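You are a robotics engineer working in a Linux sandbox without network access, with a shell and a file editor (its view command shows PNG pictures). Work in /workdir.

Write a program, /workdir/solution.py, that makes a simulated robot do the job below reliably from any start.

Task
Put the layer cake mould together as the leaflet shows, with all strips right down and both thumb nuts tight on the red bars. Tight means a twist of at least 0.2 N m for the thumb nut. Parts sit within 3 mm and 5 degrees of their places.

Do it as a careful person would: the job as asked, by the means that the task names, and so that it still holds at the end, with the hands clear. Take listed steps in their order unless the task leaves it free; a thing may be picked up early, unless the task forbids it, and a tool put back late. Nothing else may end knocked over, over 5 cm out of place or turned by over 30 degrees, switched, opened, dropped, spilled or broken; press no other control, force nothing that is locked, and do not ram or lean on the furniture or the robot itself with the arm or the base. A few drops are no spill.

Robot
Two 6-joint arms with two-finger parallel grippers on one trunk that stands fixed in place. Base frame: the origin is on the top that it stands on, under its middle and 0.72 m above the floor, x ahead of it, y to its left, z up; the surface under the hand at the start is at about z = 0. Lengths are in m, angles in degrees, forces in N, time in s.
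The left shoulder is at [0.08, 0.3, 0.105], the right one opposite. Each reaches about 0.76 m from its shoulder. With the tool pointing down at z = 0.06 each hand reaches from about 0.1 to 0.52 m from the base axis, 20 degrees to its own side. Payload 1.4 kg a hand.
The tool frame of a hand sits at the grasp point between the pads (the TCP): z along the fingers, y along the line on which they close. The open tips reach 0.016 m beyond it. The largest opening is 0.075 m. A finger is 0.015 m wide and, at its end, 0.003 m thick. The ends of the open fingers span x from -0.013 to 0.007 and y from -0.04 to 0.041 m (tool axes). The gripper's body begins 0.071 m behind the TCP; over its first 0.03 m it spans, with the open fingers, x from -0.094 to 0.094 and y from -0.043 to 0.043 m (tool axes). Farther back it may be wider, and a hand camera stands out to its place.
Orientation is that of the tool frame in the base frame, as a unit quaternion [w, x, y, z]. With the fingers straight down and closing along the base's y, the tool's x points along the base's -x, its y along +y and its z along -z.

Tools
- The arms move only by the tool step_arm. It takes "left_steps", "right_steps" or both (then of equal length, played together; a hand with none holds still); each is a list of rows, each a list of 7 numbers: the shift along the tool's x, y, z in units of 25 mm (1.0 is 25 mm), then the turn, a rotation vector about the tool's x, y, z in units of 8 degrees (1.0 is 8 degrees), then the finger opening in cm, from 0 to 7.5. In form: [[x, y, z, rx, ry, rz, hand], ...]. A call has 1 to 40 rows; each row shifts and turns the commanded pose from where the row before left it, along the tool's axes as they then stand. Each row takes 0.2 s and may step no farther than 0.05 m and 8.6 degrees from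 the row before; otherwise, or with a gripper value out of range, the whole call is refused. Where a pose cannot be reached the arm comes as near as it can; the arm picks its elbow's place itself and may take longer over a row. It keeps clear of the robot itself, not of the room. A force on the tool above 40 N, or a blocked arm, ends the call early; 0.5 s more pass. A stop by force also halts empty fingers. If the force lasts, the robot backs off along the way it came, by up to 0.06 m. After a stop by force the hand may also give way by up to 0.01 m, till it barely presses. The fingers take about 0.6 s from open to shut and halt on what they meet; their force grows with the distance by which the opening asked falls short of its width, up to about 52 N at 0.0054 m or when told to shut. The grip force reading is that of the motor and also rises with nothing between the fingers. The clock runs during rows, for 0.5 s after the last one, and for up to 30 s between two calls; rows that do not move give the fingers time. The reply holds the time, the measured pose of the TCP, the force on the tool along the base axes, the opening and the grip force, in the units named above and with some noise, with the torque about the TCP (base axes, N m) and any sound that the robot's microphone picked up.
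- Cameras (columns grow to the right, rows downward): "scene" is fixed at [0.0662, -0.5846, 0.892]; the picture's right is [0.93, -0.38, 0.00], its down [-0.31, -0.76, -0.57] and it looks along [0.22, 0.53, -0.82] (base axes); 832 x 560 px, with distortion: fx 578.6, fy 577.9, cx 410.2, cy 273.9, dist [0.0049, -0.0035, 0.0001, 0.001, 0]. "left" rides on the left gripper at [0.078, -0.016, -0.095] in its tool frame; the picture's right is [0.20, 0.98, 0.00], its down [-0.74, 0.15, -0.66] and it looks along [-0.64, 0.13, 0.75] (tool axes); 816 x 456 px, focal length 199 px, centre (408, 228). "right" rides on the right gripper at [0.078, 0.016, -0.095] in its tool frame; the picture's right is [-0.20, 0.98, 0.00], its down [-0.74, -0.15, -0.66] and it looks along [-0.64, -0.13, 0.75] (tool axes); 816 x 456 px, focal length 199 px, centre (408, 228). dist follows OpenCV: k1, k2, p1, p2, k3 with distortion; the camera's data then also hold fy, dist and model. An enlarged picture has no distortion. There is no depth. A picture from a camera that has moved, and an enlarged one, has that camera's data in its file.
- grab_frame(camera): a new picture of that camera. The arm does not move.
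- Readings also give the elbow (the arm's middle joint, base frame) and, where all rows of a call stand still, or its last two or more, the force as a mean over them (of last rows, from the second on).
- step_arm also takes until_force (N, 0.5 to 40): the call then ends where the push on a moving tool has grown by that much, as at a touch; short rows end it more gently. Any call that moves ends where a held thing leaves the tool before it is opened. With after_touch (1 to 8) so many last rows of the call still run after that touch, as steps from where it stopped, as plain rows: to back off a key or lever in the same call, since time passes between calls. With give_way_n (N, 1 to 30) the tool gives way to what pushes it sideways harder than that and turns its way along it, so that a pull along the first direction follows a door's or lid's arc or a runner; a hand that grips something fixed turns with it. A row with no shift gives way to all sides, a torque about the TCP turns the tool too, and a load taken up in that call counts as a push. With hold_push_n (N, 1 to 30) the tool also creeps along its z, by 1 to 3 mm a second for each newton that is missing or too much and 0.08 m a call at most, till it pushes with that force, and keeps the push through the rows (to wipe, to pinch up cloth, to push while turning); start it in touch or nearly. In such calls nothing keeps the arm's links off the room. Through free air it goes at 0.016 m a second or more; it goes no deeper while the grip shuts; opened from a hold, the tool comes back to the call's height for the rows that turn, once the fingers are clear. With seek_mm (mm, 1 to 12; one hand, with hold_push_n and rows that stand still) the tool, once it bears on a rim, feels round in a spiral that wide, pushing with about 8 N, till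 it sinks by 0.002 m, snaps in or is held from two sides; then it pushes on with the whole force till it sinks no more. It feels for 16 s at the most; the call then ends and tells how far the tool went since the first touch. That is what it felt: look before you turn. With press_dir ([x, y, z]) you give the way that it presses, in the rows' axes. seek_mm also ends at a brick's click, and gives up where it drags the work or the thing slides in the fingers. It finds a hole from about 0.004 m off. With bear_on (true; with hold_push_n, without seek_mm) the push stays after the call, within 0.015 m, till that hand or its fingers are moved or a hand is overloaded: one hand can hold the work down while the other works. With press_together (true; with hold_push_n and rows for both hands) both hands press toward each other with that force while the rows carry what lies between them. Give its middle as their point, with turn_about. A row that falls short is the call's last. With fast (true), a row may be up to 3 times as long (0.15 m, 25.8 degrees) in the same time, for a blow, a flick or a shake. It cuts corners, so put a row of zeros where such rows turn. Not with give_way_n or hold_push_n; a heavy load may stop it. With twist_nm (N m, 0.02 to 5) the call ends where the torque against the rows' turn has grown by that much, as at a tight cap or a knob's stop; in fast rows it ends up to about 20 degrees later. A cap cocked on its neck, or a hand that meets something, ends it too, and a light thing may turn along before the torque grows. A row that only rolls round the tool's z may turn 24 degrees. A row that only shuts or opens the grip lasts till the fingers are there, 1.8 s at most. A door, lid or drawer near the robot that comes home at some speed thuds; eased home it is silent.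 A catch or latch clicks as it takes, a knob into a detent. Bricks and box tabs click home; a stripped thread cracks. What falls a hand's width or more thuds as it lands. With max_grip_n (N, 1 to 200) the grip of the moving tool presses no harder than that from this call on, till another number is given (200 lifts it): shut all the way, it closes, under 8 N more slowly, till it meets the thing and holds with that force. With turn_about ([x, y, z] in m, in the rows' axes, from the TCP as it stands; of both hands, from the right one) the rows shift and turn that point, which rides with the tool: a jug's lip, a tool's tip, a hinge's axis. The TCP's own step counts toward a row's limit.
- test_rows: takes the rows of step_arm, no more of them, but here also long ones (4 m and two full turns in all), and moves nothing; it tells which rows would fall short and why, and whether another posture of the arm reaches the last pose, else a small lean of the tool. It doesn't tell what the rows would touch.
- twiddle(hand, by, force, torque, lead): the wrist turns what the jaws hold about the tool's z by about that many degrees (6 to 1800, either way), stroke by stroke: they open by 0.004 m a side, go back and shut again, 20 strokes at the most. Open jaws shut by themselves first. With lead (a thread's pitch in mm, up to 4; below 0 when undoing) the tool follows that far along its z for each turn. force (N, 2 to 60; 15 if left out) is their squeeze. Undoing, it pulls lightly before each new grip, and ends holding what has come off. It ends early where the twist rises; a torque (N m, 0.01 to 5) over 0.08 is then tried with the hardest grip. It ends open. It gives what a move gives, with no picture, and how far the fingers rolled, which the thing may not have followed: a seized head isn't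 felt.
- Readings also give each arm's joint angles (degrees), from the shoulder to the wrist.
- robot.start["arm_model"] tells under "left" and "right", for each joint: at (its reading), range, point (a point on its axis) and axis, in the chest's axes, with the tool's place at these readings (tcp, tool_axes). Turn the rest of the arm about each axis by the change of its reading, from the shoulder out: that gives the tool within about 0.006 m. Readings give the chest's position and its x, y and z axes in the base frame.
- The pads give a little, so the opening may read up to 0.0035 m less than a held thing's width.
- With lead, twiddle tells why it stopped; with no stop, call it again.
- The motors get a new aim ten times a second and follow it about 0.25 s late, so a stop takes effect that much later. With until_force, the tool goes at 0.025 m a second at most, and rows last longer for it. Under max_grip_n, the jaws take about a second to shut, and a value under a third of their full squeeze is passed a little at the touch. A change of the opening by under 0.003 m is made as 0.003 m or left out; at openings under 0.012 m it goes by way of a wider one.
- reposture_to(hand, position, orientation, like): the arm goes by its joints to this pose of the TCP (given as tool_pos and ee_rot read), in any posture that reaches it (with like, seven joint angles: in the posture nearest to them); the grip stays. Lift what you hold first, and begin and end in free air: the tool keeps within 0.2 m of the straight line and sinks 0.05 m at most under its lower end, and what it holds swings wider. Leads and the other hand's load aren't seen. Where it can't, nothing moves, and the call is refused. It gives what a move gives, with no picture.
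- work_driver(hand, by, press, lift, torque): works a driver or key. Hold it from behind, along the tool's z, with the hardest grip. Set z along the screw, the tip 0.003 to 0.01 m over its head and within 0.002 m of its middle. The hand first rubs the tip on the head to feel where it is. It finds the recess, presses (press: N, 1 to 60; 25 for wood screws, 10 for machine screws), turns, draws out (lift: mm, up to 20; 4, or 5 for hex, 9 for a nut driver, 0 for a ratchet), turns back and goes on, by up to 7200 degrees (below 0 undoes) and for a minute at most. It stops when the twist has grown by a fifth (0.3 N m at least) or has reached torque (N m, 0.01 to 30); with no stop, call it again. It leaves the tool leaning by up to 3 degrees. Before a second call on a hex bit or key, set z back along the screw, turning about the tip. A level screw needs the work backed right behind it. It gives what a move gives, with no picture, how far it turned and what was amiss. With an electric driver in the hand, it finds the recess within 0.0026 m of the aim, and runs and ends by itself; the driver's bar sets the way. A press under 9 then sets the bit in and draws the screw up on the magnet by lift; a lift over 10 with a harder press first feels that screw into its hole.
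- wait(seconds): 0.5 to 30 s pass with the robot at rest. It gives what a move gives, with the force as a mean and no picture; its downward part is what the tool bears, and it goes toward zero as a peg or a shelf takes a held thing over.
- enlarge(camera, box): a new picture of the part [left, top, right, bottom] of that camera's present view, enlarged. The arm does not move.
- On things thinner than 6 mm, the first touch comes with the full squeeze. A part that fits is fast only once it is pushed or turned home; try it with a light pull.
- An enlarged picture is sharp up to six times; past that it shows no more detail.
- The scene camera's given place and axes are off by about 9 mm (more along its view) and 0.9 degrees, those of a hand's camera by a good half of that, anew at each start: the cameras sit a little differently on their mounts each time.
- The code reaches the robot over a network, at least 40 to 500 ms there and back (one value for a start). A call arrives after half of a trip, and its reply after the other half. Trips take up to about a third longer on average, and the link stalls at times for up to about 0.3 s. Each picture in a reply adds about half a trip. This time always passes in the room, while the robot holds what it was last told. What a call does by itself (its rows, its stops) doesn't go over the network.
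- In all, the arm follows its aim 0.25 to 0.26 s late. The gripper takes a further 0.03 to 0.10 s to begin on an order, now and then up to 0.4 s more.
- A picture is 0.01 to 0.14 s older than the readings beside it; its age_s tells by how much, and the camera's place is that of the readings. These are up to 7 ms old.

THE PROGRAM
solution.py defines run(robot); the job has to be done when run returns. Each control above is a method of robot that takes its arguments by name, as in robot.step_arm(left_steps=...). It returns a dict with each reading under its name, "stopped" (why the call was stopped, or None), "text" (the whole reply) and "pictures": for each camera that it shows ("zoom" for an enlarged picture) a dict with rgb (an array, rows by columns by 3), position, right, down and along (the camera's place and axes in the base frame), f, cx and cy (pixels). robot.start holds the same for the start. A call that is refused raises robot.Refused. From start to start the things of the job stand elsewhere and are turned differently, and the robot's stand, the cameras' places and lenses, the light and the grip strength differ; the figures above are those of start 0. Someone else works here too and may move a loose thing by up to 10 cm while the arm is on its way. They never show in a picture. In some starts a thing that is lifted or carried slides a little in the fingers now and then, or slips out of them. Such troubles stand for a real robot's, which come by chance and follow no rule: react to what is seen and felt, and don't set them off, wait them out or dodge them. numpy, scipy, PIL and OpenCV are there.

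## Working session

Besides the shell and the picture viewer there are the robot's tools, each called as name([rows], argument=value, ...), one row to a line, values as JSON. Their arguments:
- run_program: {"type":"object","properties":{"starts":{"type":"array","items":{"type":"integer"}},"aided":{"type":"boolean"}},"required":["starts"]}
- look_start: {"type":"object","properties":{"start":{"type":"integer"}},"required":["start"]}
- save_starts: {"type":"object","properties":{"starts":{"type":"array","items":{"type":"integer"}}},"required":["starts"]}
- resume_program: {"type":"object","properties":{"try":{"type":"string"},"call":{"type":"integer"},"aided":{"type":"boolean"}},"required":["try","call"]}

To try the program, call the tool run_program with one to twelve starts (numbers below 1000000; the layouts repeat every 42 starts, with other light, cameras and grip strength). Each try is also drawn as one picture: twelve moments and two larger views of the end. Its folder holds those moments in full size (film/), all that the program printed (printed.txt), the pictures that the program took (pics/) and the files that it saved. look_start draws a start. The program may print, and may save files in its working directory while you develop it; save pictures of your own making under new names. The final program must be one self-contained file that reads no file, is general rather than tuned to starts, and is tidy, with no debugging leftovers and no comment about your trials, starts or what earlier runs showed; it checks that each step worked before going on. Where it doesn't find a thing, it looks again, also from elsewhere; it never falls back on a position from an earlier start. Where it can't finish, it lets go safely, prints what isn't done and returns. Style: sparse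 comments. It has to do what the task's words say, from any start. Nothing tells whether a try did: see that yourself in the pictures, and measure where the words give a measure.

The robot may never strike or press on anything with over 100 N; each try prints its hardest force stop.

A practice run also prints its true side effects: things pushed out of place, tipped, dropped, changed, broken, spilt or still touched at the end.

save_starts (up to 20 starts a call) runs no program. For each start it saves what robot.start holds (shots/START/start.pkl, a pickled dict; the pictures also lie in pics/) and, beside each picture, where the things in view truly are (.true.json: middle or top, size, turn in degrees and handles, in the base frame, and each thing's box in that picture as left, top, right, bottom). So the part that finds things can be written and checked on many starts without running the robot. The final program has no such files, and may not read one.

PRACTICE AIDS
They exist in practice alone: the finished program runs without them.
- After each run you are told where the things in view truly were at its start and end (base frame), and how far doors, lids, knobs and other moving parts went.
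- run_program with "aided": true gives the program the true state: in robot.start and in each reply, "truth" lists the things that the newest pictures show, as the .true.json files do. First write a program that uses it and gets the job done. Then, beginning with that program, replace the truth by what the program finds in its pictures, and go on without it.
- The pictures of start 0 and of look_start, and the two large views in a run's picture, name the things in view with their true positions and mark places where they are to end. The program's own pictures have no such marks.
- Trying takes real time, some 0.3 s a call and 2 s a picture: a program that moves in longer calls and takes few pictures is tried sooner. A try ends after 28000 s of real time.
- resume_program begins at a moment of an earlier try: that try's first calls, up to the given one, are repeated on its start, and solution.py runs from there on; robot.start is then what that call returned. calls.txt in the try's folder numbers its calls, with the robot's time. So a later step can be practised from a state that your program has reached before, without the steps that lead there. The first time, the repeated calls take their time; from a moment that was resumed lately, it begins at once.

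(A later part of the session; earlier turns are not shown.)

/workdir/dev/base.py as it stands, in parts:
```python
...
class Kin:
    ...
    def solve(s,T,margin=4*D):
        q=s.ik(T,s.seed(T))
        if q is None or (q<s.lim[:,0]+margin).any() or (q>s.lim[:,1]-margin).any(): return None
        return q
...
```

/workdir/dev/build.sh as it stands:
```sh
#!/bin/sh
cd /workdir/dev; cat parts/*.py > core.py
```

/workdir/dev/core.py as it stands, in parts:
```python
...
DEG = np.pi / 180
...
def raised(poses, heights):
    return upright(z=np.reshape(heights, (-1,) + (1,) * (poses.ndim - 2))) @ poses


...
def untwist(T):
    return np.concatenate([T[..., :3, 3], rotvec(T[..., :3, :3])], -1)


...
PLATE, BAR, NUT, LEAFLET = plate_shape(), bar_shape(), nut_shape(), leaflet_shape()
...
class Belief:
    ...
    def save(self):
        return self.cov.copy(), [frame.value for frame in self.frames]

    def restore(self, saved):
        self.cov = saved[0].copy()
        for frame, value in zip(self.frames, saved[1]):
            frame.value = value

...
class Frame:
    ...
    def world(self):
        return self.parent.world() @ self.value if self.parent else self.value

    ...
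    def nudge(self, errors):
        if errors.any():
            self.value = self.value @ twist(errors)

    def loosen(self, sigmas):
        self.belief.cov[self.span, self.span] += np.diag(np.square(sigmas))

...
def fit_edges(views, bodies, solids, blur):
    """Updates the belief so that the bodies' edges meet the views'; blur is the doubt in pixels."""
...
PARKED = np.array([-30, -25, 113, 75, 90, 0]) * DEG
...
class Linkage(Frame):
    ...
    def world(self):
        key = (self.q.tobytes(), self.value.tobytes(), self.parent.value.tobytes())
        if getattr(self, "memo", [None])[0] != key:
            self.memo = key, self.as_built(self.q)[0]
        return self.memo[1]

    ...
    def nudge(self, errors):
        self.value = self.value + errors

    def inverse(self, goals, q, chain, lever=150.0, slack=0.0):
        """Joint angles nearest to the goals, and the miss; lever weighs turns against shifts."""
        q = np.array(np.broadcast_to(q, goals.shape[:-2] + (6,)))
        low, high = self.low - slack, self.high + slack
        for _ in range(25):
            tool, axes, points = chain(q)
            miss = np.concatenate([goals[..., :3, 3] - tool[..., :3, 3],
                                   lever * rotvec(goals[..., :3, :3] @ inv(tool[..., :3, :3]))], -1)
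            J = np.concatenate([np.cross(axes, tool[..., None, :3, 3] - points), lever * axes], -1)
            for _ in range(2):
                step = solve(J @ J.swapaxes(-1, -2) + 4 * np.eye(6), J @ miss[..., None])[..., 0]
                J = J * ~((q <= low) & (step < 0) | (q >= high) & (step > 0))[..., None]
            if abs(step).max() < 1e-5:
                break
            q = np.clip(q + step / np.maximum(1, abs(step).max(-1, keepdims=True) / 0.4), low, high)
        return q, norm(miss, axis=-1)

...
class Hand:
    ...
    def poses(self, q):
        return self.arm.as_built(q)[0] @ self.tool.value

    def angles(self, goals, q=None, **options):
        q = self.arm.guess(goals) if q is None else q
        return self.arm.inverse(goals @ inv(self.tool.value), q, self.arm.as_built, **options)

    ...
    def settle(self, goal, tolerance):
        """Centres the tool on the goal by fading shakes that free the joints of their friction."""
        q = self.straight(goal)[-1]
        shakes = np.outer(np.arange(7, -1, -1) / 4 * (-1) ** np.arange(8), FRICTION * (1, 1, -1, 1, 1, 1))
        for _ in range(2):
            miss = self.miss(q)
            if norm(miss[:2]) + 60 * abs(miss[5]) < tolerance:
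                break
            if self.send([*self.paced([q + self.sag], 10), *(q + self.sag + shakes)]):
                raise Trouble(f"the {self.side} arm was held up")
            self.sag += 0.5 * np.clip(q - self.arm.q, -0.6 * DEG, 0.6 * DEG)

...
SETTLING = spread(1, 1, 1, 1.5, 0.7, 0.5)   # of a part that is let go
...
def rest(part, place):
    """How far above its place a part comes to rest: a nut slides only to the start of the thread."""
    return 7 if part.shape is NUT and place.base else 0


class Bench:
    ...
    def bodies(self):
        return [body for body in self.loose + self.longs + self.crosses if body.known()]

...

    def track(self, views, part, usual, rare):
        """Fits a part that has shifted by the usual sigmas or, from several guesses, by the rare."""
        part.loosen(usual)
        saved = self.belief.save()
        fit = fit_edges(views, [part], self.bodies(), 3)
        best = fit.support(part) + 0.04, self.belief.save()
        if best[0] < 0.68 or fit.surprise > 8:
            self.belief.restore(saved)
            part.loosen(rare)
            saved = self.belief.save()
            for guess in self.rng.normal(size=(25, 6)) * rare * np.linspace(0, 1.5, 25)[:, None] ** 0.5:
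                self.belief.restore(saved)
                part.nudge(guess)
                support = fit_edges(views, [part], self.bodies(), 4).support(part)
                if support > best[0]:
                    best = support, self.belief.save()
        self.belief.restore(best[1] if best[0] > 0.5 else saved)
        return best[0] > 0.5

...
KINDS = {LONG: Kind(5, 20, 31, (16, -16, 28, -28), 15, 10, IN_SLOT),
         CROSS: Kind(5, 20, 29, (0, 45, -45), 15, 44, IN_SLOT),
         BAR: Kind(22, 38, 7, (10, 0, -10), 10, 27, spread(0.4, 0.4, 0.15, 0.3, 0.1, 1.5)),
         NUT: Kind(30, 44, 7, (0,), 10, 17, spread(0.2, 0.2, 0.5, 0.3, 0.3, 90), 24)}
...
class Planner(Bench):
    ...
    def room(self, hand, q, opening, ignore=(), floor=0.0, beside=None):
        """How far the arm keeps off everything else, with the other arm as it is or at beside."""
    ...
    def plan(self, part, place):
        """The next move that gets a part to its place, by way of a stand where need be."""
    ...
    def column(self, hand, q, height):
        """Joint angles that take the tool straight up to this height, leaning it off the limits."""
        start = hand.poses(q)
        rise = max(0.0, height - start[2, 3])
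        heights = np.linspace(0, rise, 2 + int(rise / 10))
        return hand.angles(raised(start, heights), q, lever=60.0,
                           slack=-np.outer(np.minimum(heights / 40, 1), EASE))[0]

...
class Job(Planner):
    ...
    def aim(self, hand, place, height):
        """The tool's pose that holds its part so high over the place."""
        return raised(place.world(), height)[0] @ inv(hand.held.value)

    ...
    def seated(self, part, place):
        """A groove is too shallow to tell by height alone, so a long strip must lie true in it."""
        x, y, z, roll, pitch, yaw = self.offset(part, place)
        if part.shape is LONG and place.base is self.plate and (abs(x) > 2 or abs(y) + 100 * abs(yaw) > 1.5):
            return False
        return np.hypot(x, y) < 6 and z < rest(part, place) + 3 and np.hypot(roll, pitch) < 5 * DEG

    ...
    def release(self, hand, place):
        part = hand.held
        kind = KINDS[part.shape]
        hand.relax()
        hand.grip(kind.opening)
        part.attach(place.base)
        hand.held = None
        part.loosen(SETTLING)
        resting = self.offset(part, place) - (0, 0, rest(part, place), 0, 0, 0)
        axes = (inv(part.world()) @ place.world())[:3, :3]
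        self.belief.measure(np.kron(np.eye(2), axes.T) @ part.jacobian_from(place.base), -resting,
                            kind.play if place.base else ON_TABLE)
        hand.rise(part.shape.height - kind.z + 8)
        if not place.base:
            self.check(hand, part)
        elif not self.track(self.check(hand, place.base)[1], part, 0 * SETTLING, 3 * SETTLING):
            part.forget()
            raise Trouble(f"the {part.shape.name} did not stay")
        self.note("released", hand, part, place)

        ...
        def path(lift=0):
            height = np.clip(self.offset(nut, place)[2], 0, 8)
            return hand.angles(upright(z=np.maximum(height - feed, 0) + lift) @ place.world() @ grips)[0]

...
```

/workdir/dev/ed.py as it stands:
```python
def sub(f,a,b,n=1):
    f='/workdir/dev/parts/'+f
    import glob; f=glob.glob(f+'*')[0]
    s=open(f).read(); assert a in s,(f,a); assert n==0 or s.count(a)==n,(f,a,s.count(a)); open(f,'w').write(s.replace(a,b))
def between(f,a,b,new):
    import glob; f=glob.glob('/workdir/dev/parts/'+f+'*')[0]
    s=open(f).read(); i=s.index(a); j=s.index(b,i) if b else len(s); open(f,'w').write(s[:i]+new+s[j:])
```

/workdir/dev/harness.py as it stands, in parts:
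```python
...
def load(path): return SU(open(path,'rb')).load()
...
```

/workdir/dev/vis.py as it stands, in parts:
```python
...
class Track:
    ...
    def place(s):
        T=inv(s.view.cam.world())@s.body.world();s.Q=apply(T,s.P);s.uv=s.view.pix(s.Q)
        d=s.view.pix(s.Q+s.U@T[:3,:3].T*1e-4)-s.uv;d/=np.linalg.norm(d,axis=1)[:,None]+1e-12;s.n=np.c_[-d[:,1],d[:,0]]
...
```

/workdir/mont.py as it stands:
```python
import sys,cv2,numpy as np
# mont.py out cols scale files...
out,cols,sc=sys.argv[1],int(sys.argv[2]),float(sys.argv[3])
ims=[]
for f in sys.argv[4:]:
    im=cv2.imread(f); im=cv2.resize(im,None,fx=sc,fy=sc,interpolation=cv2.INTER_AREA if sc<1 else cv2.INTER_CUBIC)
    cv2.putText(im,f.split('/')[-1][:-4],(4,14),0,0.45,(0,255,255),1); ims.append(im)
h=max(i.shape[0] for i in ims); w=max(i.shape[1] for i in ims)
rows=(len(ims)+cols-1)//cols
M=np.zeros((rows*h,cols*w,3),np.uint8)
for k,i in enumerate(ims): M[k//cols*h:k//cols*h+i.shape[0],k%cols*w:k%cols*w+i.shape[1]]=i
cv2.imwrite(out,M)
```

```bash
cd /workdir/tmp; cat > s6.py <<'E'
import sys; sys.path.insert(0,'/workdir/dev')
import harness as H
from core import *
np.set_printoptions(precision=1,suppress=True,linewidth=220)
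for f in ('036_start33/state0133','036_start35/state0129'):
    B=H.load('/workdir/runs/'+f+'.pkl');h=B.active;part,place=B.snap
    m=B.plan(part,place);q=h.angles(B.aim(h,m.place,10))[0]
    print(h.arm.low/DEG,h.arm.high/DEG)
    for c in B.column(h,q,200): print(c/DEG,untwist(inv(m.place.world())@h.poses(c)@part.value)/H.U)
E
python s6.py; grep -E "^\[ *(12[3-9]|13[0-1]) " ../runs/036_start33/log.txt | cut -c1-150;  grep -E "^\[ *(119|12[0-7]) " ../runs/036_start35/log.txt | cut -c1-150
```

```text
[-143.  -83.   38.  -83.    7. -113.] [168. 113. 170.  83. 173. 113.]
[ 66.9  41.7  62.5  76.   93.3 -92.1] [-0.  0. 10. -0.  0. -0.]
[ 66.9  41.7  60.3  78.3  93.3 -92.1] [-0.   0.  19.8 -0.   0.  -0. ]
[ 66.9  41.8  57.9  80.5  93.3 -92.1] [-0.1  0.1 29.6  0.   0.  -0. ]
[ 66.9  39.6  59.5  79.3  93.5 -92.4] [-0.3  1.3 39.3  1.8  0.2 -0.3]
[ 67.   37.5  61.   78.1  93.7 -92.6] [-0.5  2.6 49.   3.6  0.5 -0.6]
[ 67.   36.1  61.2  78.   93.9 -92.8] [-0.7  3.5 58.8  4.9  0.7 -0.9]
[ 66.9  41.6  50.   78.   94.3 -76.1] [-2.4 30.  68.6 12.1 -0.2 15.9]
[ 66.9  40.3  50.   78.   94.3 -76.4] [-2.4 30.8 78.9 13.3 -0.3 15.6]
[ 66.8  39.1  50.   78.   94.2 -76.9] [-2.5 31.4 89.3 14.5 -0.5 15.2]
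[ 66.8  37.8  50.   78.   94.2 -77.4] [-2.5 31.8 99.6 15.7 -0.6 14.7]
[ 66.8  36.5  50.   78.   94.2 -78. ] [ -2.5  32.2 109.9  16.9  -0.6  14.1]
[ 66.8  35.3  50.   78.   94.2 -78.7] [ -2.6  32.3 120.2  18.1  -0.7  13.4]
[ 66.9  34.1  50.   78.   94.2 -79.4] [ -2.6  32.4 130.5  19.3  -0.6  12.6]
[ 66.9  32.8  50.   78.   94.3 -80.3] [ -2.6  32.3 140.7  20.4  -0.5  11.7]
[ 66.9  31.6  50.   78.   94.3 -81.3] [ -2.7  32.1 150.9  21.5  -0.4  10.7]
[-143.  -83.   38.  -83.    7. -113.] [168. 113. 170.  83. 173. 113.]
[48.1 41.6 61.4 75.3 93.3 57.6] [-0.  0. 10.  0.  0.  0.]
[48.1 41.7 59.  77.7 93.3 57.6] [-0.   0.  19.9  0.   0.   0. ]
[48.1 41.9 56.3 80.1 93.3 57.6] [-0.   0.  29.9  0.   0.   0. ]
[48.  39.9 57.4 79.3 93.1 57.6] [ 0.4 -0.9 39.4 -1.5 -0.7  0. ]
[48.  37.6 59.  78.  93.  57.5] [ 0.9 -2.  48.9 -3.2 -1.6  0. ]
[48.  41.7 50.  78.  91.2 45.4] [ 14.6 -22.6  58.2  -7.   -3.5 -12.3]
[48.  40.4 50.  78.  91.2 45.5] [ 15.1 -23.2  68.4  -8.1  -4.3 -12.3]
[48.  39.1 50.  78.  91.3 45.6] [ 15.4 -23.7  78.6  -9.1  -5.2 -12.1]
[48.  37.7 50.  78.  91.4 45.9] [ 15.6 -24.1  88.9 -10.2  -6.  -11.9]
[48.  36.4 50.  78.  91.4 46.2] [ 15.7 -24.3  99.  -11.3  -6.8 -11.6]
[47.9 35.1 50.  78.  91.5 46.5] [ 15.7 -24.3 109.2 -12.3  -7.6 -11.2]
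[47.9 33.8 50.  78.  91.5 47. ] [ 15.6 -24.2 119.3 -13.4  -8.3 -10.7]
[47.9 32.5 50.  78.  91.6 47.6] [ 15.4 -24.1 129.4 -14.5  -9.1 -10.2]
[47.8 31.2 50.  78.  91.6 48.2] [ 15.1 -23.8 139.3 -15.7  -9.8  -9.5]
[47.8 29.9 50.  78.  91.6 48.9] [ 14.7 -23.3 149.3 -16.8 -10.4  -8.8]
[ 123  208.2]   follow left miss [-0.28  0.51 -0.08 -0.3   0.18  0.11] [ 0.27 -2.3  -2.29  0.07 -0.24  0.37] F [ 0.1  0.5 -2.9] gap 4.3
[ 124  209.7]   swing left [ 66.8   37.35  50.    78.    94.14 -77.83] miss [-0.31  0.32 -0.41  0.72  0.24 -0.03] sag [0. 0. 0. 0. 0. 0.]
[ 125  210.8]   follow left miss [-0.09 -0.29  0.05 -0.03  0.14  0.07] [-1.3  -0.42  2.07  0.29 -0.1   0.18] F [-3.2  6.  -4.3] gap 4.3
[ 126  212.7]   swing right [  0.  -5.  82.  78.  90. -45.] miss [ 0.11 -0.   -0.27  0.73  0.09 -0.19] sag [0. 0. 0. 0. 0. 0.]
[ 127  213.8]   follow right miss [-0.06 -0.29  0.21 -0.11 -0.12 -0.1 ] [-0.35 -0.34  0.58 -0.06  0.2   0.04] F [-2.7  0.5 -3.4] gap 19.9
[ 128  213.8]   confirm right base plate blur 1.7 sup 0.65 chi 25 moved [-0.03 -0.1  -0.01 -0.    0.01  0.06] b0.67/747 l0.54/270 l0.65/277
[ 129  213.8]   confirm left base plate blur 2.0 sup 0.81 chi 7 moved [ 0.18 -0.05  0.02  0.01 -0.   -0.01] b0.84/611 l0.83/178 l0.74/173
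[ 130  213.8]   confirm right base plate blur 1.3 sup 0.63 chi 28 moved [-0.21  0.12  0.    0.   -0.    0.05] b0.65/741 l0.52/271 l0.65/277
[ 130  213.8]   track long strip moved [-0.17  0.1   0.17 -0.06  0.12  0.06] 0.83/152 0.60/315
[ 131  219.6] PRINT Once more: the left arm was held up
[ 131  219.6] SNAPSHOT recover
[ 119  182.7]   follow left miss [ 0.21  0.25 -0.    0.09 -0.05  0.01] [ 0.43  0.69 -0.78 -0.31 -0.19 -0.18] F [-0.6 -0.1 -3. ] gap 4.1
[ 120  184.3]   swing left [48.2  35.73 50.   78.   91.49 46.28] miss [-0.23  0.1  -0.63 -0.72 -0.3   0.08] sag [0. 0. 0. 0. 0. 0.]
[ 121  185.3]   follow left miss [ 0.02 -0.29  0.31 -0.27  0.09 -0.03] [ 0.25  0.03  0.76 -0.12  0.22 -0.04] F [-4.7  5.1 -3.4] gap 4.1
[ 122  187.6]   swing right [ 45. -25.  97.  78.  90. -75.] miss [-0.03 -0.3  -0.12  0.28  1.03  0.19] sag [0. 0. 0. 0. 0. 0.]
[ 123  188.6]   follow right miss [ 0.08  0.05  0.22 -0.02  0.42 -0.01] [-1.11 -0.44 -0.87  0.13 -0.43  0.06] F [ 0.7  0.9 -3.2] gap 75.0
[ 124  188.6]   confirm right base plate blur 0.8 sup 0.82 chi 13 moved [ 0.4   0.34 -0.    0.    0.    0.05] b0.81/758 l0.86/274 l0.76/270
[ 125  188.6]   confirm left base plate blur 2.4 sup 0.73 chi 2 moved [ 0.51 -0.18  0.    0.    0.01  0.08] b0.83/499 l0.67/149 l0.67/208
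[ 126  188.6]   confirm right base plate blur 0.8 sup 0.78 chi 4 moved [-0.48  0.12  0.    0.01  0.   -0.05] b0.79/760 l0.75/274 l0.71/270
[ 126  188.6]   track long strip moved [-0.88  0.08  0.61  0.15  0.02  0.16] 0.70/133 0.68/312
[ 127  193.9] PRINT Once more: the left arm was held up
[ 127  193.9] SNAPSHOT recover
```

```bash
cd /workdir/dev; cat > /tmp/e.py <<'E'
from ed import *
sub('e','''            for _ in range(2):
                step = solve(J @ J.swapaxes(-1, -2) + 4 * np.eye(6), J @ miss[..., None])[..., 0]
                J = J * ~((q <= low) & (step < 0) | (q >= high) & (step > 0))[..., None]
''','''            step = (J @ miss[..., None])[..., 0]
            for _ in range(2):
                J = J * ~((q <= low) & (step < 0) | (q >= high) & (step > 0))[..., None]
                step = solve(J @ J.swapaxes(-1, -2) + 4 * np.eye(6), J @ miss[..., None])[..., 0]
''')
sub('e','if norm(miss[:2]) + 60 * abs(miss[5]) < tolerance:','if norm(miss[:3] * (1, 1, 0.6)) + 60 * abs(miss[5]) < tolerance:')
sub('f','''    def track(self, views, part, usual, rare):''','''    def track(self, views, part, usual, rare, enough=0.64):''')
sub('f','''        best = fit.support(part) + 0.04, self.belief.save()
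        if best[0] < 0.68 or fit.surprise > 8:
            self.belief.restore(saved)
            part.loosen(rare)
            saved = self.belief.save()
            for guess in self.rng.normal(size=(25, 6)) * rare * np.linspace(0, 1.5, 25)[:, None] ** 0.5:
                self.belief.restore(saved)
                part.nudge(guess)
                support = fit_edges(views, [part], self.bodies(), 4).support(part)
                if support > best[0]:
                    best = support, self.belief.save()
''','''        if fit.support(part) > enough and fit.surprise < 8:
            return True
        best = fit.support(part) + 0.04, self.belief.save()
        self.belief.restore(saved)
        part.loosen(rare)
        saved = self.belief.save()
        for guess in self.rng.normal(size=(25, 6)) * rare * np.linspace(0, 1.5, 25)[:, None] ** 0.5:
            self.belief.restore(saved)
            part.nudge(guess)
            support = fit_edges(views, [part], self.bodies(), 4).support(part)
            if support > best[0]:
                best = support, self.belief.save()
''')
sub('h','part, 0 * SETTLING, 3 * SETTLING):','part, 0 * SETTLING, 3 * SETTLING, 0.4):')
sub('h','''        return np.hypot(x, y) < 6 and z < rest(part, place) + 3 and np.hypot(roll, pitch) < 5 * DEG''',
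'''        level = part.shape is NUT or np.hypot(roll, pitch) < 5 * DEG
        return level and np.hypot(x, y) < 6 and z < rest(part, place) + 3''')
E
PYTHONPATH=/workdir/dev python /tmp/e.py; ./build.sh; cd ../tmp; python s6.py | head -17; cat > s4.py <<'E'
import sys; sys.path.insert(0,'/workdir/dev')
import harness as H
from core import *
np.set_printoptions(precision=1,suppress=True,linewidth=220)
B=H.load('/workdir/runs/036_start29/state0362.pkl');k=KINDS[NUT];h=B.hands[1]
print(B.plate.world()[:3,3],B.scene.world()[:3,3],H.load('/workdir/runs/036_start29/state0039.pkl').scene.world()[:3,3])
for p in B.nuts:
    goals=p.world()@k.turns[:,None]@k.grips
    q,miss=h.angles(raised(goals,(0,10)));fine=(miss<.3).all(0)
    wide=B.room(h,q[0],44,set(B.bodies())-{B.leaflet},-99,beside=PARKED)
    oth=B.room(h,q[0],44,[p,B.plate,B.leaflet],-99,beside=PARKED)
    for l in range(5):
        print(-35+5*l,[(t*15,int(wide[t,l]),int(oth[t,l])) for t in range(24) if fine[t,l]])
E
python s4.py
```

```text
[-143.  -83.   38.  -83.    7. -113.] [168. 113. 170.  83. 173. 113.]
[ 66.9  41.7  62.5  76.   93.3 -92.1] [-0.  0. 10. -0.  0. -0.]
[ 66.9  41.7  60.3  78.3  93.3 -92.1] [-0.   0.  19.8 -0.   0.  -0. ]
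[ 66.9  41.8  57.9  80.5  93.3 -92.1] [-0.1  0.1 29.6  0.   0.  -0. ]
[ 66.9  39.6  59.5  79.3  93.5 -92.4] [-0.3  1.3 39.3  1.8  0.2 -0.3]
[ 67.   37.5  61.   78.1  93.7 -92.6] [-0.5  2.6 49.   3.6  0.5 -0.6]
[ 67.   36.1  61.2  78.   93.9 -92.8] [-0.7  3.5 58.8  4.9  0.7 -0.9]
[ 67.1  34.9  61.2  78.   94.  -93. ] [-0.8  4.4 68.5  6.1  0.9 -1.1]
[ 67.1  33.6  61.1  78.   94.2 -93.2] [-1.   5.3 78.3  7.3  1.1 -1.3]
[ 67.2  32.5  61.   78.   94.4 -93.4] [-1.2  6.2 88.2  8.6  1.3 -1.5]
[ 67.2  31.3  60.8  78.   94.6 -93.6] [-1.3  7.1 98.   9.9  1.6 -1.7]
[ 67.3  30.2  60.6  78.   94.7 -93.8] [ -1.5   8.  107.9  11.2   1.8  -2. ]
[ 67.3  29.2  60.3  78.   94.9 -94. ] [ -1.7   9.  117.8  12.5   2.1  -2.2]
[ 67.4  28.2  59.9  78.   95.1 -94.2] [ -1.9  10.  127.7  13.8   2.3  -2.5]
[ 67.4  27.2  59.5  78.   95.3 -94.4] [ -2.1  10.9 137.6  15.1   2.6  -2.7]
[ 67.5  26.3  59.1  78.   95.5 -94.7] [ -2.3  11.9 147.6  16.4   2.9  -2.9]
[-143.  -83.   38.  -83.    7. -113.] [168. 113. 170.  83. 173. 113.]
[355.5 -92.1   0.2] [-154.7  454.9  770.4] [-161.8  458.3  769.2]
-35 [(180, 6, -1), (195, 13, -30), (210, 23, -21), (225, 12, -10), (240, 5, -21), (255, 4, -2), (270, 4, 25), (285, 6, 33)]
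-30 [(180, 0, 1), (195, 4, -19), (210, 14, -10), (225, 3, -5), (240, 0, -9), (255, 0, 1), (270, 0, 28), (285, 3, 33)]
-25 [(195, 0, -8), (210, 6, -3), (225, 0, 2), (240, 0, 2), (255, 0, 10), (270, 0, 30)]
-20 []
-15 []
-35 [(120, 5, -23), (135, 7, -25), (150, 13, -12), (165, 23, -21), (180, 21, -18), (195, 11, -20), (210, 6, -5), (225, 5, 26), (240, 7, 49), (255, 4, 53), (270, -14, 48)]
-30 [(120, 0, -19), (135, 0, -18), (150, 4, -4), (165, 14, -9), (180, 11, -9), (195, 3, -9), (210, 0, 0), (225, 0, 29), (240, 3, 49), (255, 3, 53)]
-25 [(120, 0, -8), (135, 0, -7), (150, 0, 3), (165, 5, 2), (180, 3, 1), (195, 0, 1), (210, 0, 7), (225, 0, 34), (240, 0, 47), (255, 3, 51)]
-20 [(120, 0, 2), (135, 0, 3), (150, 0, 12), (165, 0, 11), (180, 0, 12), (195, 0, 13), (210, 0, 18), (225, 0, 39), (240, 0, 44), (255, 3, 49)]
-15 [(135, 0, 13), (150, 0, 21), (165, 0, 21), (180, 0, 23), (195, 0, 24), (210, 0, 29), (225, 0, 36), (240, 0, 42)]
```

```bash
cd /workdir/runs/036_start28; grep -E "plan thumb|seen thumb|track.* thumb" log.txt | head -8 | cut -c1-120; n=$(grep -m1 -E "(track|TRACK).* thumb" log.txt | sed 's/^\[ *//; s/ .*//'); ls o0$n* o0$((n+4))* o0$((n+3))* 2>/dev/null; python /workdir/mont.py /workdir/tmp/m.png 2 0.6 $(ls o0*_track1.jpg | awk -v n=$n '{k=substr($1,2,4)+0; if(k>=n-45 && k<=n+14) print}' | tail -8)
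```

```text
[ 381  579.8] plan thumb nut 2.92 right lean 20 [-1.03  3.84 19.39] to base plate [88.  0. 63.]
[ 381  579.8] plan thumb nut 2.92 right lean 20 [-1.03  3.84 19.39] to base plate [88.  0. 63.]
[ 401  613.2]   track thumb nut moved [ 0.1  -0.41  0.29  0.98  0.12  0.04] 0.77/77
[ 405  619.8]   track thumb nut moved [-0.02 -0.08 -0.3  -0.1   0.23 -0.01] 0.75/77
[ 409  624.9]   track thumb nut moved [-0.01 -0.04  0.97  0.65 -0.06  0.03] 0.79/77
[ 409  624.9] seen thumb nut off [ 0.25 -0.68  7.07 -0.12 -0.37  0.09] F [1.2 2.5 6.9] gap 28.3 truth [0.351, -0.141, 0.
[ 414  630.3]   track thumb nut moved [ 0.01  0.   -0.    0.07  0.04  0.  ] 0.82/110
[ 479  806.3] plan thumb nut 0.62 left lean 0 [ 0.48  0.13 20.  ] to base plate [-88.   0.  63.]
o0401_baseplate.jpg
o0401_track0.jpg
o0401_track1.jpg
o0404_baseplate.jpg
o0405_baseplate.jpg
o0405_track0.jpg
o0405_track1.jpg
```

View /workdir/tmp/m.png

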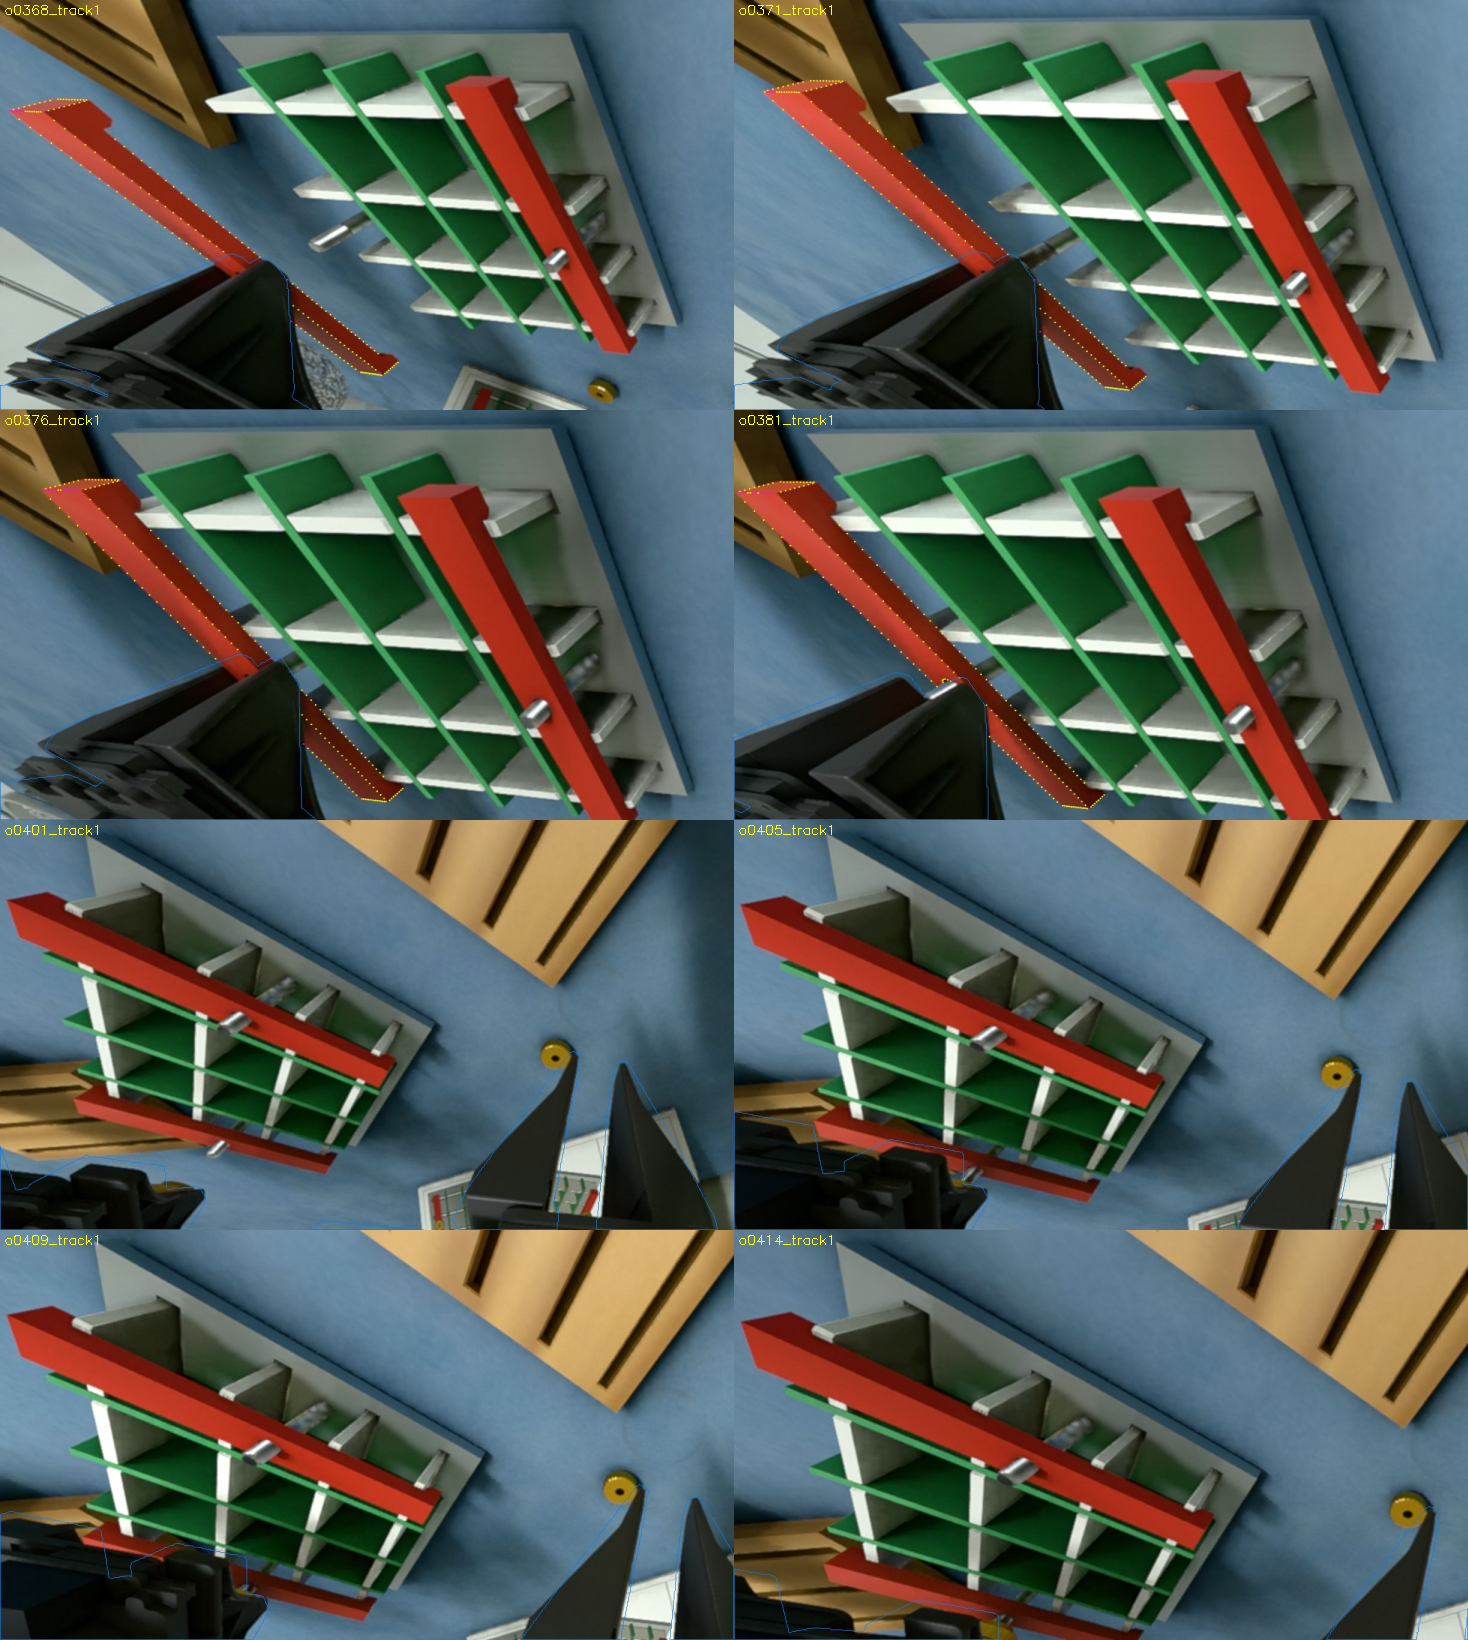

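```bash
cd /workdir/dev; wc -l parts/*.py; cat parts/a_geometry.py parts/b_shapes.py parts/c_belief.py
```

```text
   86 parts/a_geometry.py
  168 parts/b_shapes.py
   95 parts/c_belief.py
  231 parts/d_vision.py
  261 parts/e_arm.py
  198 parts/f_bench.py
  219 parts/g_plan.py
  410 parts/h_job.py
 1668 total
"""Puts the layer cake mould together: long strips, cross strips, clamp bars, thumb nuts.

One Kalman filter holds the errors of the arms, the cameras and the things. Each picture
updates it by fitting the edges of the things' shapes. Lengths are in mm and angles in
radians, except in calls to the robot.
"""
from contextlib import suppress
from typing import NamedTuple

import cv2
import numpy as np
from numpy.linalg import inv, norm, solve
from scipy.optimize import linear_sum_assignment
from scipy.spatial.transform import Rotation

DEG = np.pi / 180
TABLE, PALE, WOOD, BRASS, GREEN, RED, DARK, OTHER = range(8)


class Trouble(Exception):
    """A step did not work."""


# Geometry

def rotation(vector):
    vector = np.array(vector, float)
    matrices = Rotation.from_rotvec(vector.reshape(-1, 3)).as_matrix()
    return matrices.reshape(vector.shape + (3,))


def rotvec(matrix):
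    vectors = Rotation.from_matrix(matrix.reshape(-1, 3, 3)).as_rotvec()
    return vectors.reshape(matrix.shape[:-1])


def pose(place=(0, 0, 0), axes=np.eye(3)):
    T = np.zeros(np.broadcast_shapes(np.shape(place)[:-1], axes.shape[:-2]) + (4, 4))
    T[..., :3, :3], T[..., :3, 3], T[..., 3, 3] = axes, place, 1
    return T


def upright(x=0, y=0, z=0, yaw=0):
    x, y, z, yaw = np.broadcast_arrays(x, y, z, yaw)
    return pose(np.stack([x, y, z], -1), rotation(yaw[..., None] * (0, 0, 1)))


def raised(poses, heights):
    return upright(z=np.reshape(heights, (-1,) + (1,) * (poses.ndim - 2))) @ poses


def twist(x):
    return pose(x[..., :3], rotation(x[..., 3:]))


def untwist(T):
    return np.concatenate([T[..., :3, 3], rotvec(T[..., :3, :3])], -1)


def mapped(T, points):
    return points @ T[..., :3, :3].swapaxes(-1, -2) + T[..., None, :3, 3]


def adjoint(T):
    R = T[:3, :3]
    return np.block([[R, np.cross(T[:3, 3], R.T).T], [0 * R, R]])


def spread(*mm_and_degrees):
    return np.array(mm_and_degrees) * np.repeat([1, DEG], 3)


def grid(*axes):
    return np.stack(np.meshgrid(*axes, indexing="ij"), -1).reshape(-1, len(axes)).astype(float)


def circle(radius, z, count):
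    angle = np.arange(count) * 2 * np.pi / count
    return np.c_[radius * np.cos(angle), radius * np.sin(angle), np.full(count, z)]


def border(x, y, z, count=12):
    along = np.linspace(-1, 1, count)
    return np.vstack([grid(x * along, (-y, y), z), grid((-x, x), y * along, z)])


# Shapes

class Shape:
    """Edges to fit, boxes that hide and block, and patches whose colours tell the thing."""

    def __init__(self, name, height, *colours):
        self.name, self.height, self.colours = name, height, colours
        self.points, self.tangents = np.zeros((2, 0, 3))
        self.boxes = np.zeros((0, 2, 3))
        self.rods, self.patches = [], []

    def edge(self, a, b, step=3.0):
        a, run = np.array(a, float), np.subtract(b, a)
        count = max(1, round(norm(run) / step))
        shares = np.arange(1, count + 1)[:, None] / (count + 1)
        self.points = np.vstack([self.points, a + shares * run])
        self.tangents = np.vstack([self.tangents, np.tile(run / norm(run), (count, 1))])

    def rim(self, x0, x1, y0, y1, z, end_step=3.0):
        for x, y in ((x0, y0), (x1, y1)):
            self.edge((x0, y, z), (x1, y, z))
            self.edge((x, y0, z), (x, y1, z), end_step)

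    def ring(self, radius, z, count):
        self.points = np.vstack([self.points, circle(radius, z, count)])
        self.tangents = np.vstack([self.tangents, np.cross((0, 0, 1), circle(1, 0, count))])

    def box(self, x0, x1, y0, y1, z0, z1):
        self.boxes = np.concatenate([self.boxes, [[(x0, y0, z0), (x1, y1, z1)]]])

    def patch(self, points, worth):
        self.patches.append((points, np.array([worth.get(c, 0.0) for c in range(OTHER + 1)])))

    def on_table(self, inside, around, others=None):
        self.patch(inside, {TABLE: -2, **dict.fromkeys(self.colours, 1), **(others or {})})
        self.patch(around, {TABLE: 1, **dict.fromkeys(self.colours, -2)})

    def edges_from(self, eye):
        """All edge points and tangents, with the outlines of the rods as seen from eye."""
        points, tangents = [self.points], [self.tangents]
        for x, radius, z0, z1 in self.rods:
            dx, dy = eye[0] - x, eye[1]
            if np.hypot(dx, dy) > 2 * radius:
                opening = np.arccos(radius / np.hypot(dx, dy))
                for angle in np.arctan2(dy, dx) + np.array([opening, -opening]):
                    points.append(grid(x + radius * np.cos(angle), radius * np.sin(angle),
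                                       np.arange(z0, z1, 2)))
                    tangents.append(0 * points[-1] + (0, 0, 1))
        return np.vstack(points), np.vstack(tangents)


GROOVES, NOTCHES, STUDS = (-67.5, -22.5, 22.5, 67.5), (-56, 0, 56), (-88, 88)
LONG_SLOTS, CROSS_SLOTS = (-60, -20, 20, 60), (-40, 0, 40)
SLOT_FLOOR, RACK_TOP, GROOVE_FLOOR, DECK, STUD_TOP = 9, 21, 9, 13, 77


def plate_shape():
    shape = Shape("base plate", DECK, PALE)
    shape.rim(-115, 115, -90, 90, DECK)
    shape.box(-115, 115, -90, 90, 3, DECK)
    for y in GROOVES:
        shape.rim(-104.5, 104.5, y - 4.3, y + 4.3, DECK, 1.5)
    for x in STUDS:
        shape.rods.append((x, 4, DECK + 3, STUD_TOP - 3))
        shape.box(x - 2.7, x + 2.7, -2.7, 2.7, DECK, STUD_TOP)
    shape.on_table(np.vstack([border(110, 85, DECK), border(60, 45, DECK, 6)]),
                   border(123, 98, 7, 16), {WOOD: -2})
    return shape


def rack_shape(name, x, y, strips, strangers):
    shape = Shape(name, RACK_TOP, WOOD, BRASS)
    shape.rim(-x, x, -y, y, RACK_TOP)
    shape.box(-x, x, -y, y, 0, RACK_TOP)
    for corner in grid((-x, x), (-y, y)):
        shape.edge((*corner, 2), (*corner, RACK_TOP))
    shape.on_table(np.vstack([border(x - 5, y - 5, RACK_TOP), border(x / 2, y / 2, RACK_TOP, 6)]),
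                   border(x + 10, y + 10, 10, 16), {strips: 0.7, strangers: -2})
    return shape


def long_strip_shape():
    shape = Shape("long strip", 44, PALE)
    shape.box(-102, 102, -2.5, 2.5, 0, 24)
    for a, b in np.reshape([-102, *np.add.outer(NOTCHES, (-3, 3)).flat, 102], (-1, 2)):
        shape.box(a, b, -2.5, 2.5, 24, 42)
        shape.box(a + 2, b - 2, -2.5, 2.5, 42, 44)
        for x, y in ((a, -2.5), (b, 2.5)):
            shape.edge((a + 2, y, 44), (b - 2, y, 44))
            shape.edge((x, -2.5, 42), (x, 2.5, 42), 1.5)
        for x, y in grid((a, b), (-2.5, 2.5)):
            shape.edge((x, y, 0 if abs(x) == 102 else 24), (x, y, 42), 2)
    for y in (-2.5, 2.5):
        shape.edge((-102, y, 0), (102, y, 0))
    return shape


def cross_strip_shape():
    shape = Shape("cross strip", 40, GREEN)
    shape.box(-83, 83, -2.5, 2.5, 20, 40)
    shape.rim(-83, 83, -2.5, 2.5, 40, 1)
    for a, b in np.reshape([-83, *np.add.outer(GROOVES, (-3, 3)).flat, 83], (-1, 2)):
        shape.box(a, b, -2.5, 2.5, 0, 20)
        for y in (-2.5, 2.5):
            shape.edge((a + 2, y, 0), (b - 2, y, 0))
        for x, y in grid((a, b), (-2.5, 2.5)):
            shape.edge((x, y, 2), (x, y, 40 if abs(x) == 83 else 20), 2)
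    return shape


def bar_shape():
    shape = Shape("clamp bar", 16, RED)
    shape.rim(-80, 80, -11, 11, 16, 1.5)
    shape.ring(4.6, 16, 20)
    shape.box(-80, 80, -11, 11, 6, 16)
    for side in (-1, 1):
        shape.box(*sorted((side * 70.5, side * 80)), -11, 11, 0, 6)
        shape.edge((-70, side * 11, 6), (70, side * 11, 6))
        shape.edge((side * 80, -11, 0), (side * 80, 11, 0), 2)
    for corner in grid((-80, 80), (-11, 11)):
        shape.edge((*corner, 0), (*corner, 16), 2)
    shape.on_table(border(77, 8, 13), border(88, 19, 10))
    return shape


def nut_shape():
    shape = Shape("thumb nut", 16, BRASS, WOOD)
    shape.ring(14.5, 15.5, 48)
    shape.ring(4.1, 16, 24)
    shape.ring(14.5, 5, 48)
    shape.rods.append((0, 14.7, 6, 15))
    for x, y in ((10, 10), (13.4, 5), (5, 13.4)):
        shape.box(-x, x, -y, y, 5, 15.4)
    shape.on_table(np.vstack([circle(12, 13, 16), circle(12, 8, 8)]), circle(24, 10, 24))
    return shape


def leaflet_shape():
    """Its origin is the middle of its front foot, and it leans back along x."""
    shape = Shape("leaflet", 0, PALE)
    for z in range(0, 265, 53):
        shape.box(z / 2, 193, -210, 210, z, z + 53)
    sheet = grid(0, np.linspace(-200, 200, 16), (8, 40, 120, 250))
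    sheet[:, 0] = sheet[:, 2] / 2
    shape.on_table(sheet, np.vstack([grid((-10, -25), np.linspace(-200, 200, 16), 0),
                                     grid((10, 40, 70), (-260, -230, 230, 260), 0)]))
    return shape


def finger_shape(side):
    shape = Shape("finger", 0, DARK)
    corners = FINGER * (1, side, 1)
    for a, b, step in ((0, 1, 4), (1, 2, 3), (3, 4, 1), (4, 5, 3), (5, 6, 3)):
        shape.edge(corners[a], corners[b], step)
    return shape


# A finger's corners in the tool frame, with y counted outward from its pad.
FINGER = np.array([(-51.5, 2.2, -36.8), (-6.9, -0.4, 13), (4, 0.2, 15.5), (6, -0.2, 13.6),
                   (6, 2.5, 14.5), (5.9, 7.4, -12.6), (5.9, 18.5, -39), (4.7, 24.7, -60),
                   (6.3, 2.9, -53.5), (2, 26, -67), (-55, 3, -60), (-50, 22, -60)])
HEEL = grid(range(-92, -19, 12), (0, 14, 28), (-49, -70))
PLATE, BAR, NUT, LEAFLET = plate_shape(), bar_shape(), nut_shape(), leaflet_shape()
LONG, CROSS = long_strip_shape(), cross_strip_shape()
LONG_RACK = rack_shape("long strip holder", 113, 77, PALE, GREEN)
CROSS_RACK = rack_shape("cross strip holder", 94, 57, GREEN, PALE)


# Belief

class Belief:
    """The joint covariance of the errors of all frames."""

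    def __init__(self):
        self.frames, self.cov = [], np.zeros((0, 0))

    def save(self):
        return self.cov.copy(), [frame.value for frame in self.frames]

    def restore(self, saved):
        self.cov = saved[0].copy()
        for frame, value in zip(self.frames, saved[1]):
            frame.value = value

    def shift(self, errors):
        for frame in self.frames:
            frame.nudge(errors[frame.span])

    def measure(self, H, errors, sigmas):
        """Takes in that H times the state's error was found to be errors."""
        gain = solve(H @ self.cov @ H.T + np.diag(np.square(sigmas)), H @ self.cov).T
        self.shift(gain @ errors)
        self.cov = self.cov - gain @ H @ self.cov
        self.cov = (self.cov + self.cov.T) / 2


class Frame:
    """An uncertain pose within a parent frame, or within the world."""

    def __init__(self, belief, value, sigmas, parent=None):
        self.belief, self.value, self.parent = belief, value, parent
        self.span = slice(len(belief.cov), len(belief.cov) + len(sigmas))
        belief.frames.append(self)
        belief.cov = np.pad(belief.cov, (0, len(sigmas)))
        self.loosen(sigmas)

    def world(self):
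        return self.parent.world() @ self.value if self.parent else self.value

    def seen_from(self, other):
        return inv(other.world()) @ self.world()

    def freedoms(self):
        return adjoint(self.world())

    def jacobian(self):
        J = self.parent.jacobian() if self.parent else np.zeros((6, len(self.belief.cov)))
        J[:, self.span] = self.freedoms()
        return J

    def jacobian_from(self, other):
        """How the state's errors move this frame against the other, in this frame's axes."""
        return adjoint(inv(self.world())) @ (self.jacobian() - (other.jacobian() if other else 0))

    def doubt_from(self, other):
        H = self.jacobian_from(other)
        return H @ self.belief.cov @ H.T

    def nudge(self, errors):
        if errors.any():
            self.value = self.value @ twist(errors)

    def loosen(self, sigmas):
        self.belief.cov[self.span, self.span] += np.diag(np.square(sigmas))

    def reset(self, value, sigmas, keep=0.0):
        self.value = value
        self.belief.cov[self.span] *= keep
        self.belief.cov[:, self.span] *= keep
        self.loosen(sigmas * np.sqrt(1 - keep ** 2))

    def attach(self, parent):
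        change = np.eye(len(self.belief.cov))
        change[self.span] = self.jacobian_from(parent)
        self.belief.cov = change @ self.belief.cov @ change.T
        self.value, self.parent = self.seen_from(parent) if parent else self.world(), parent


class Body(Frame):
    """A thing; its value is None while its place is unknown."""

    def __init__(self, belief, shape, value=None, sigmas=np.zeros(6), parent=None):
        super().__init__(belief, value, sigmas, parent)
        self.shape, self.last, self.handled = shape, upright(300), False

    def forget(self):
        self.last, self.parent = self.world(), None
        self.reset(None, np.zeros(6))

    def known(self):
        return self.value is not None and (not isinstance(self.parent, Body) or self.parent.known())
```

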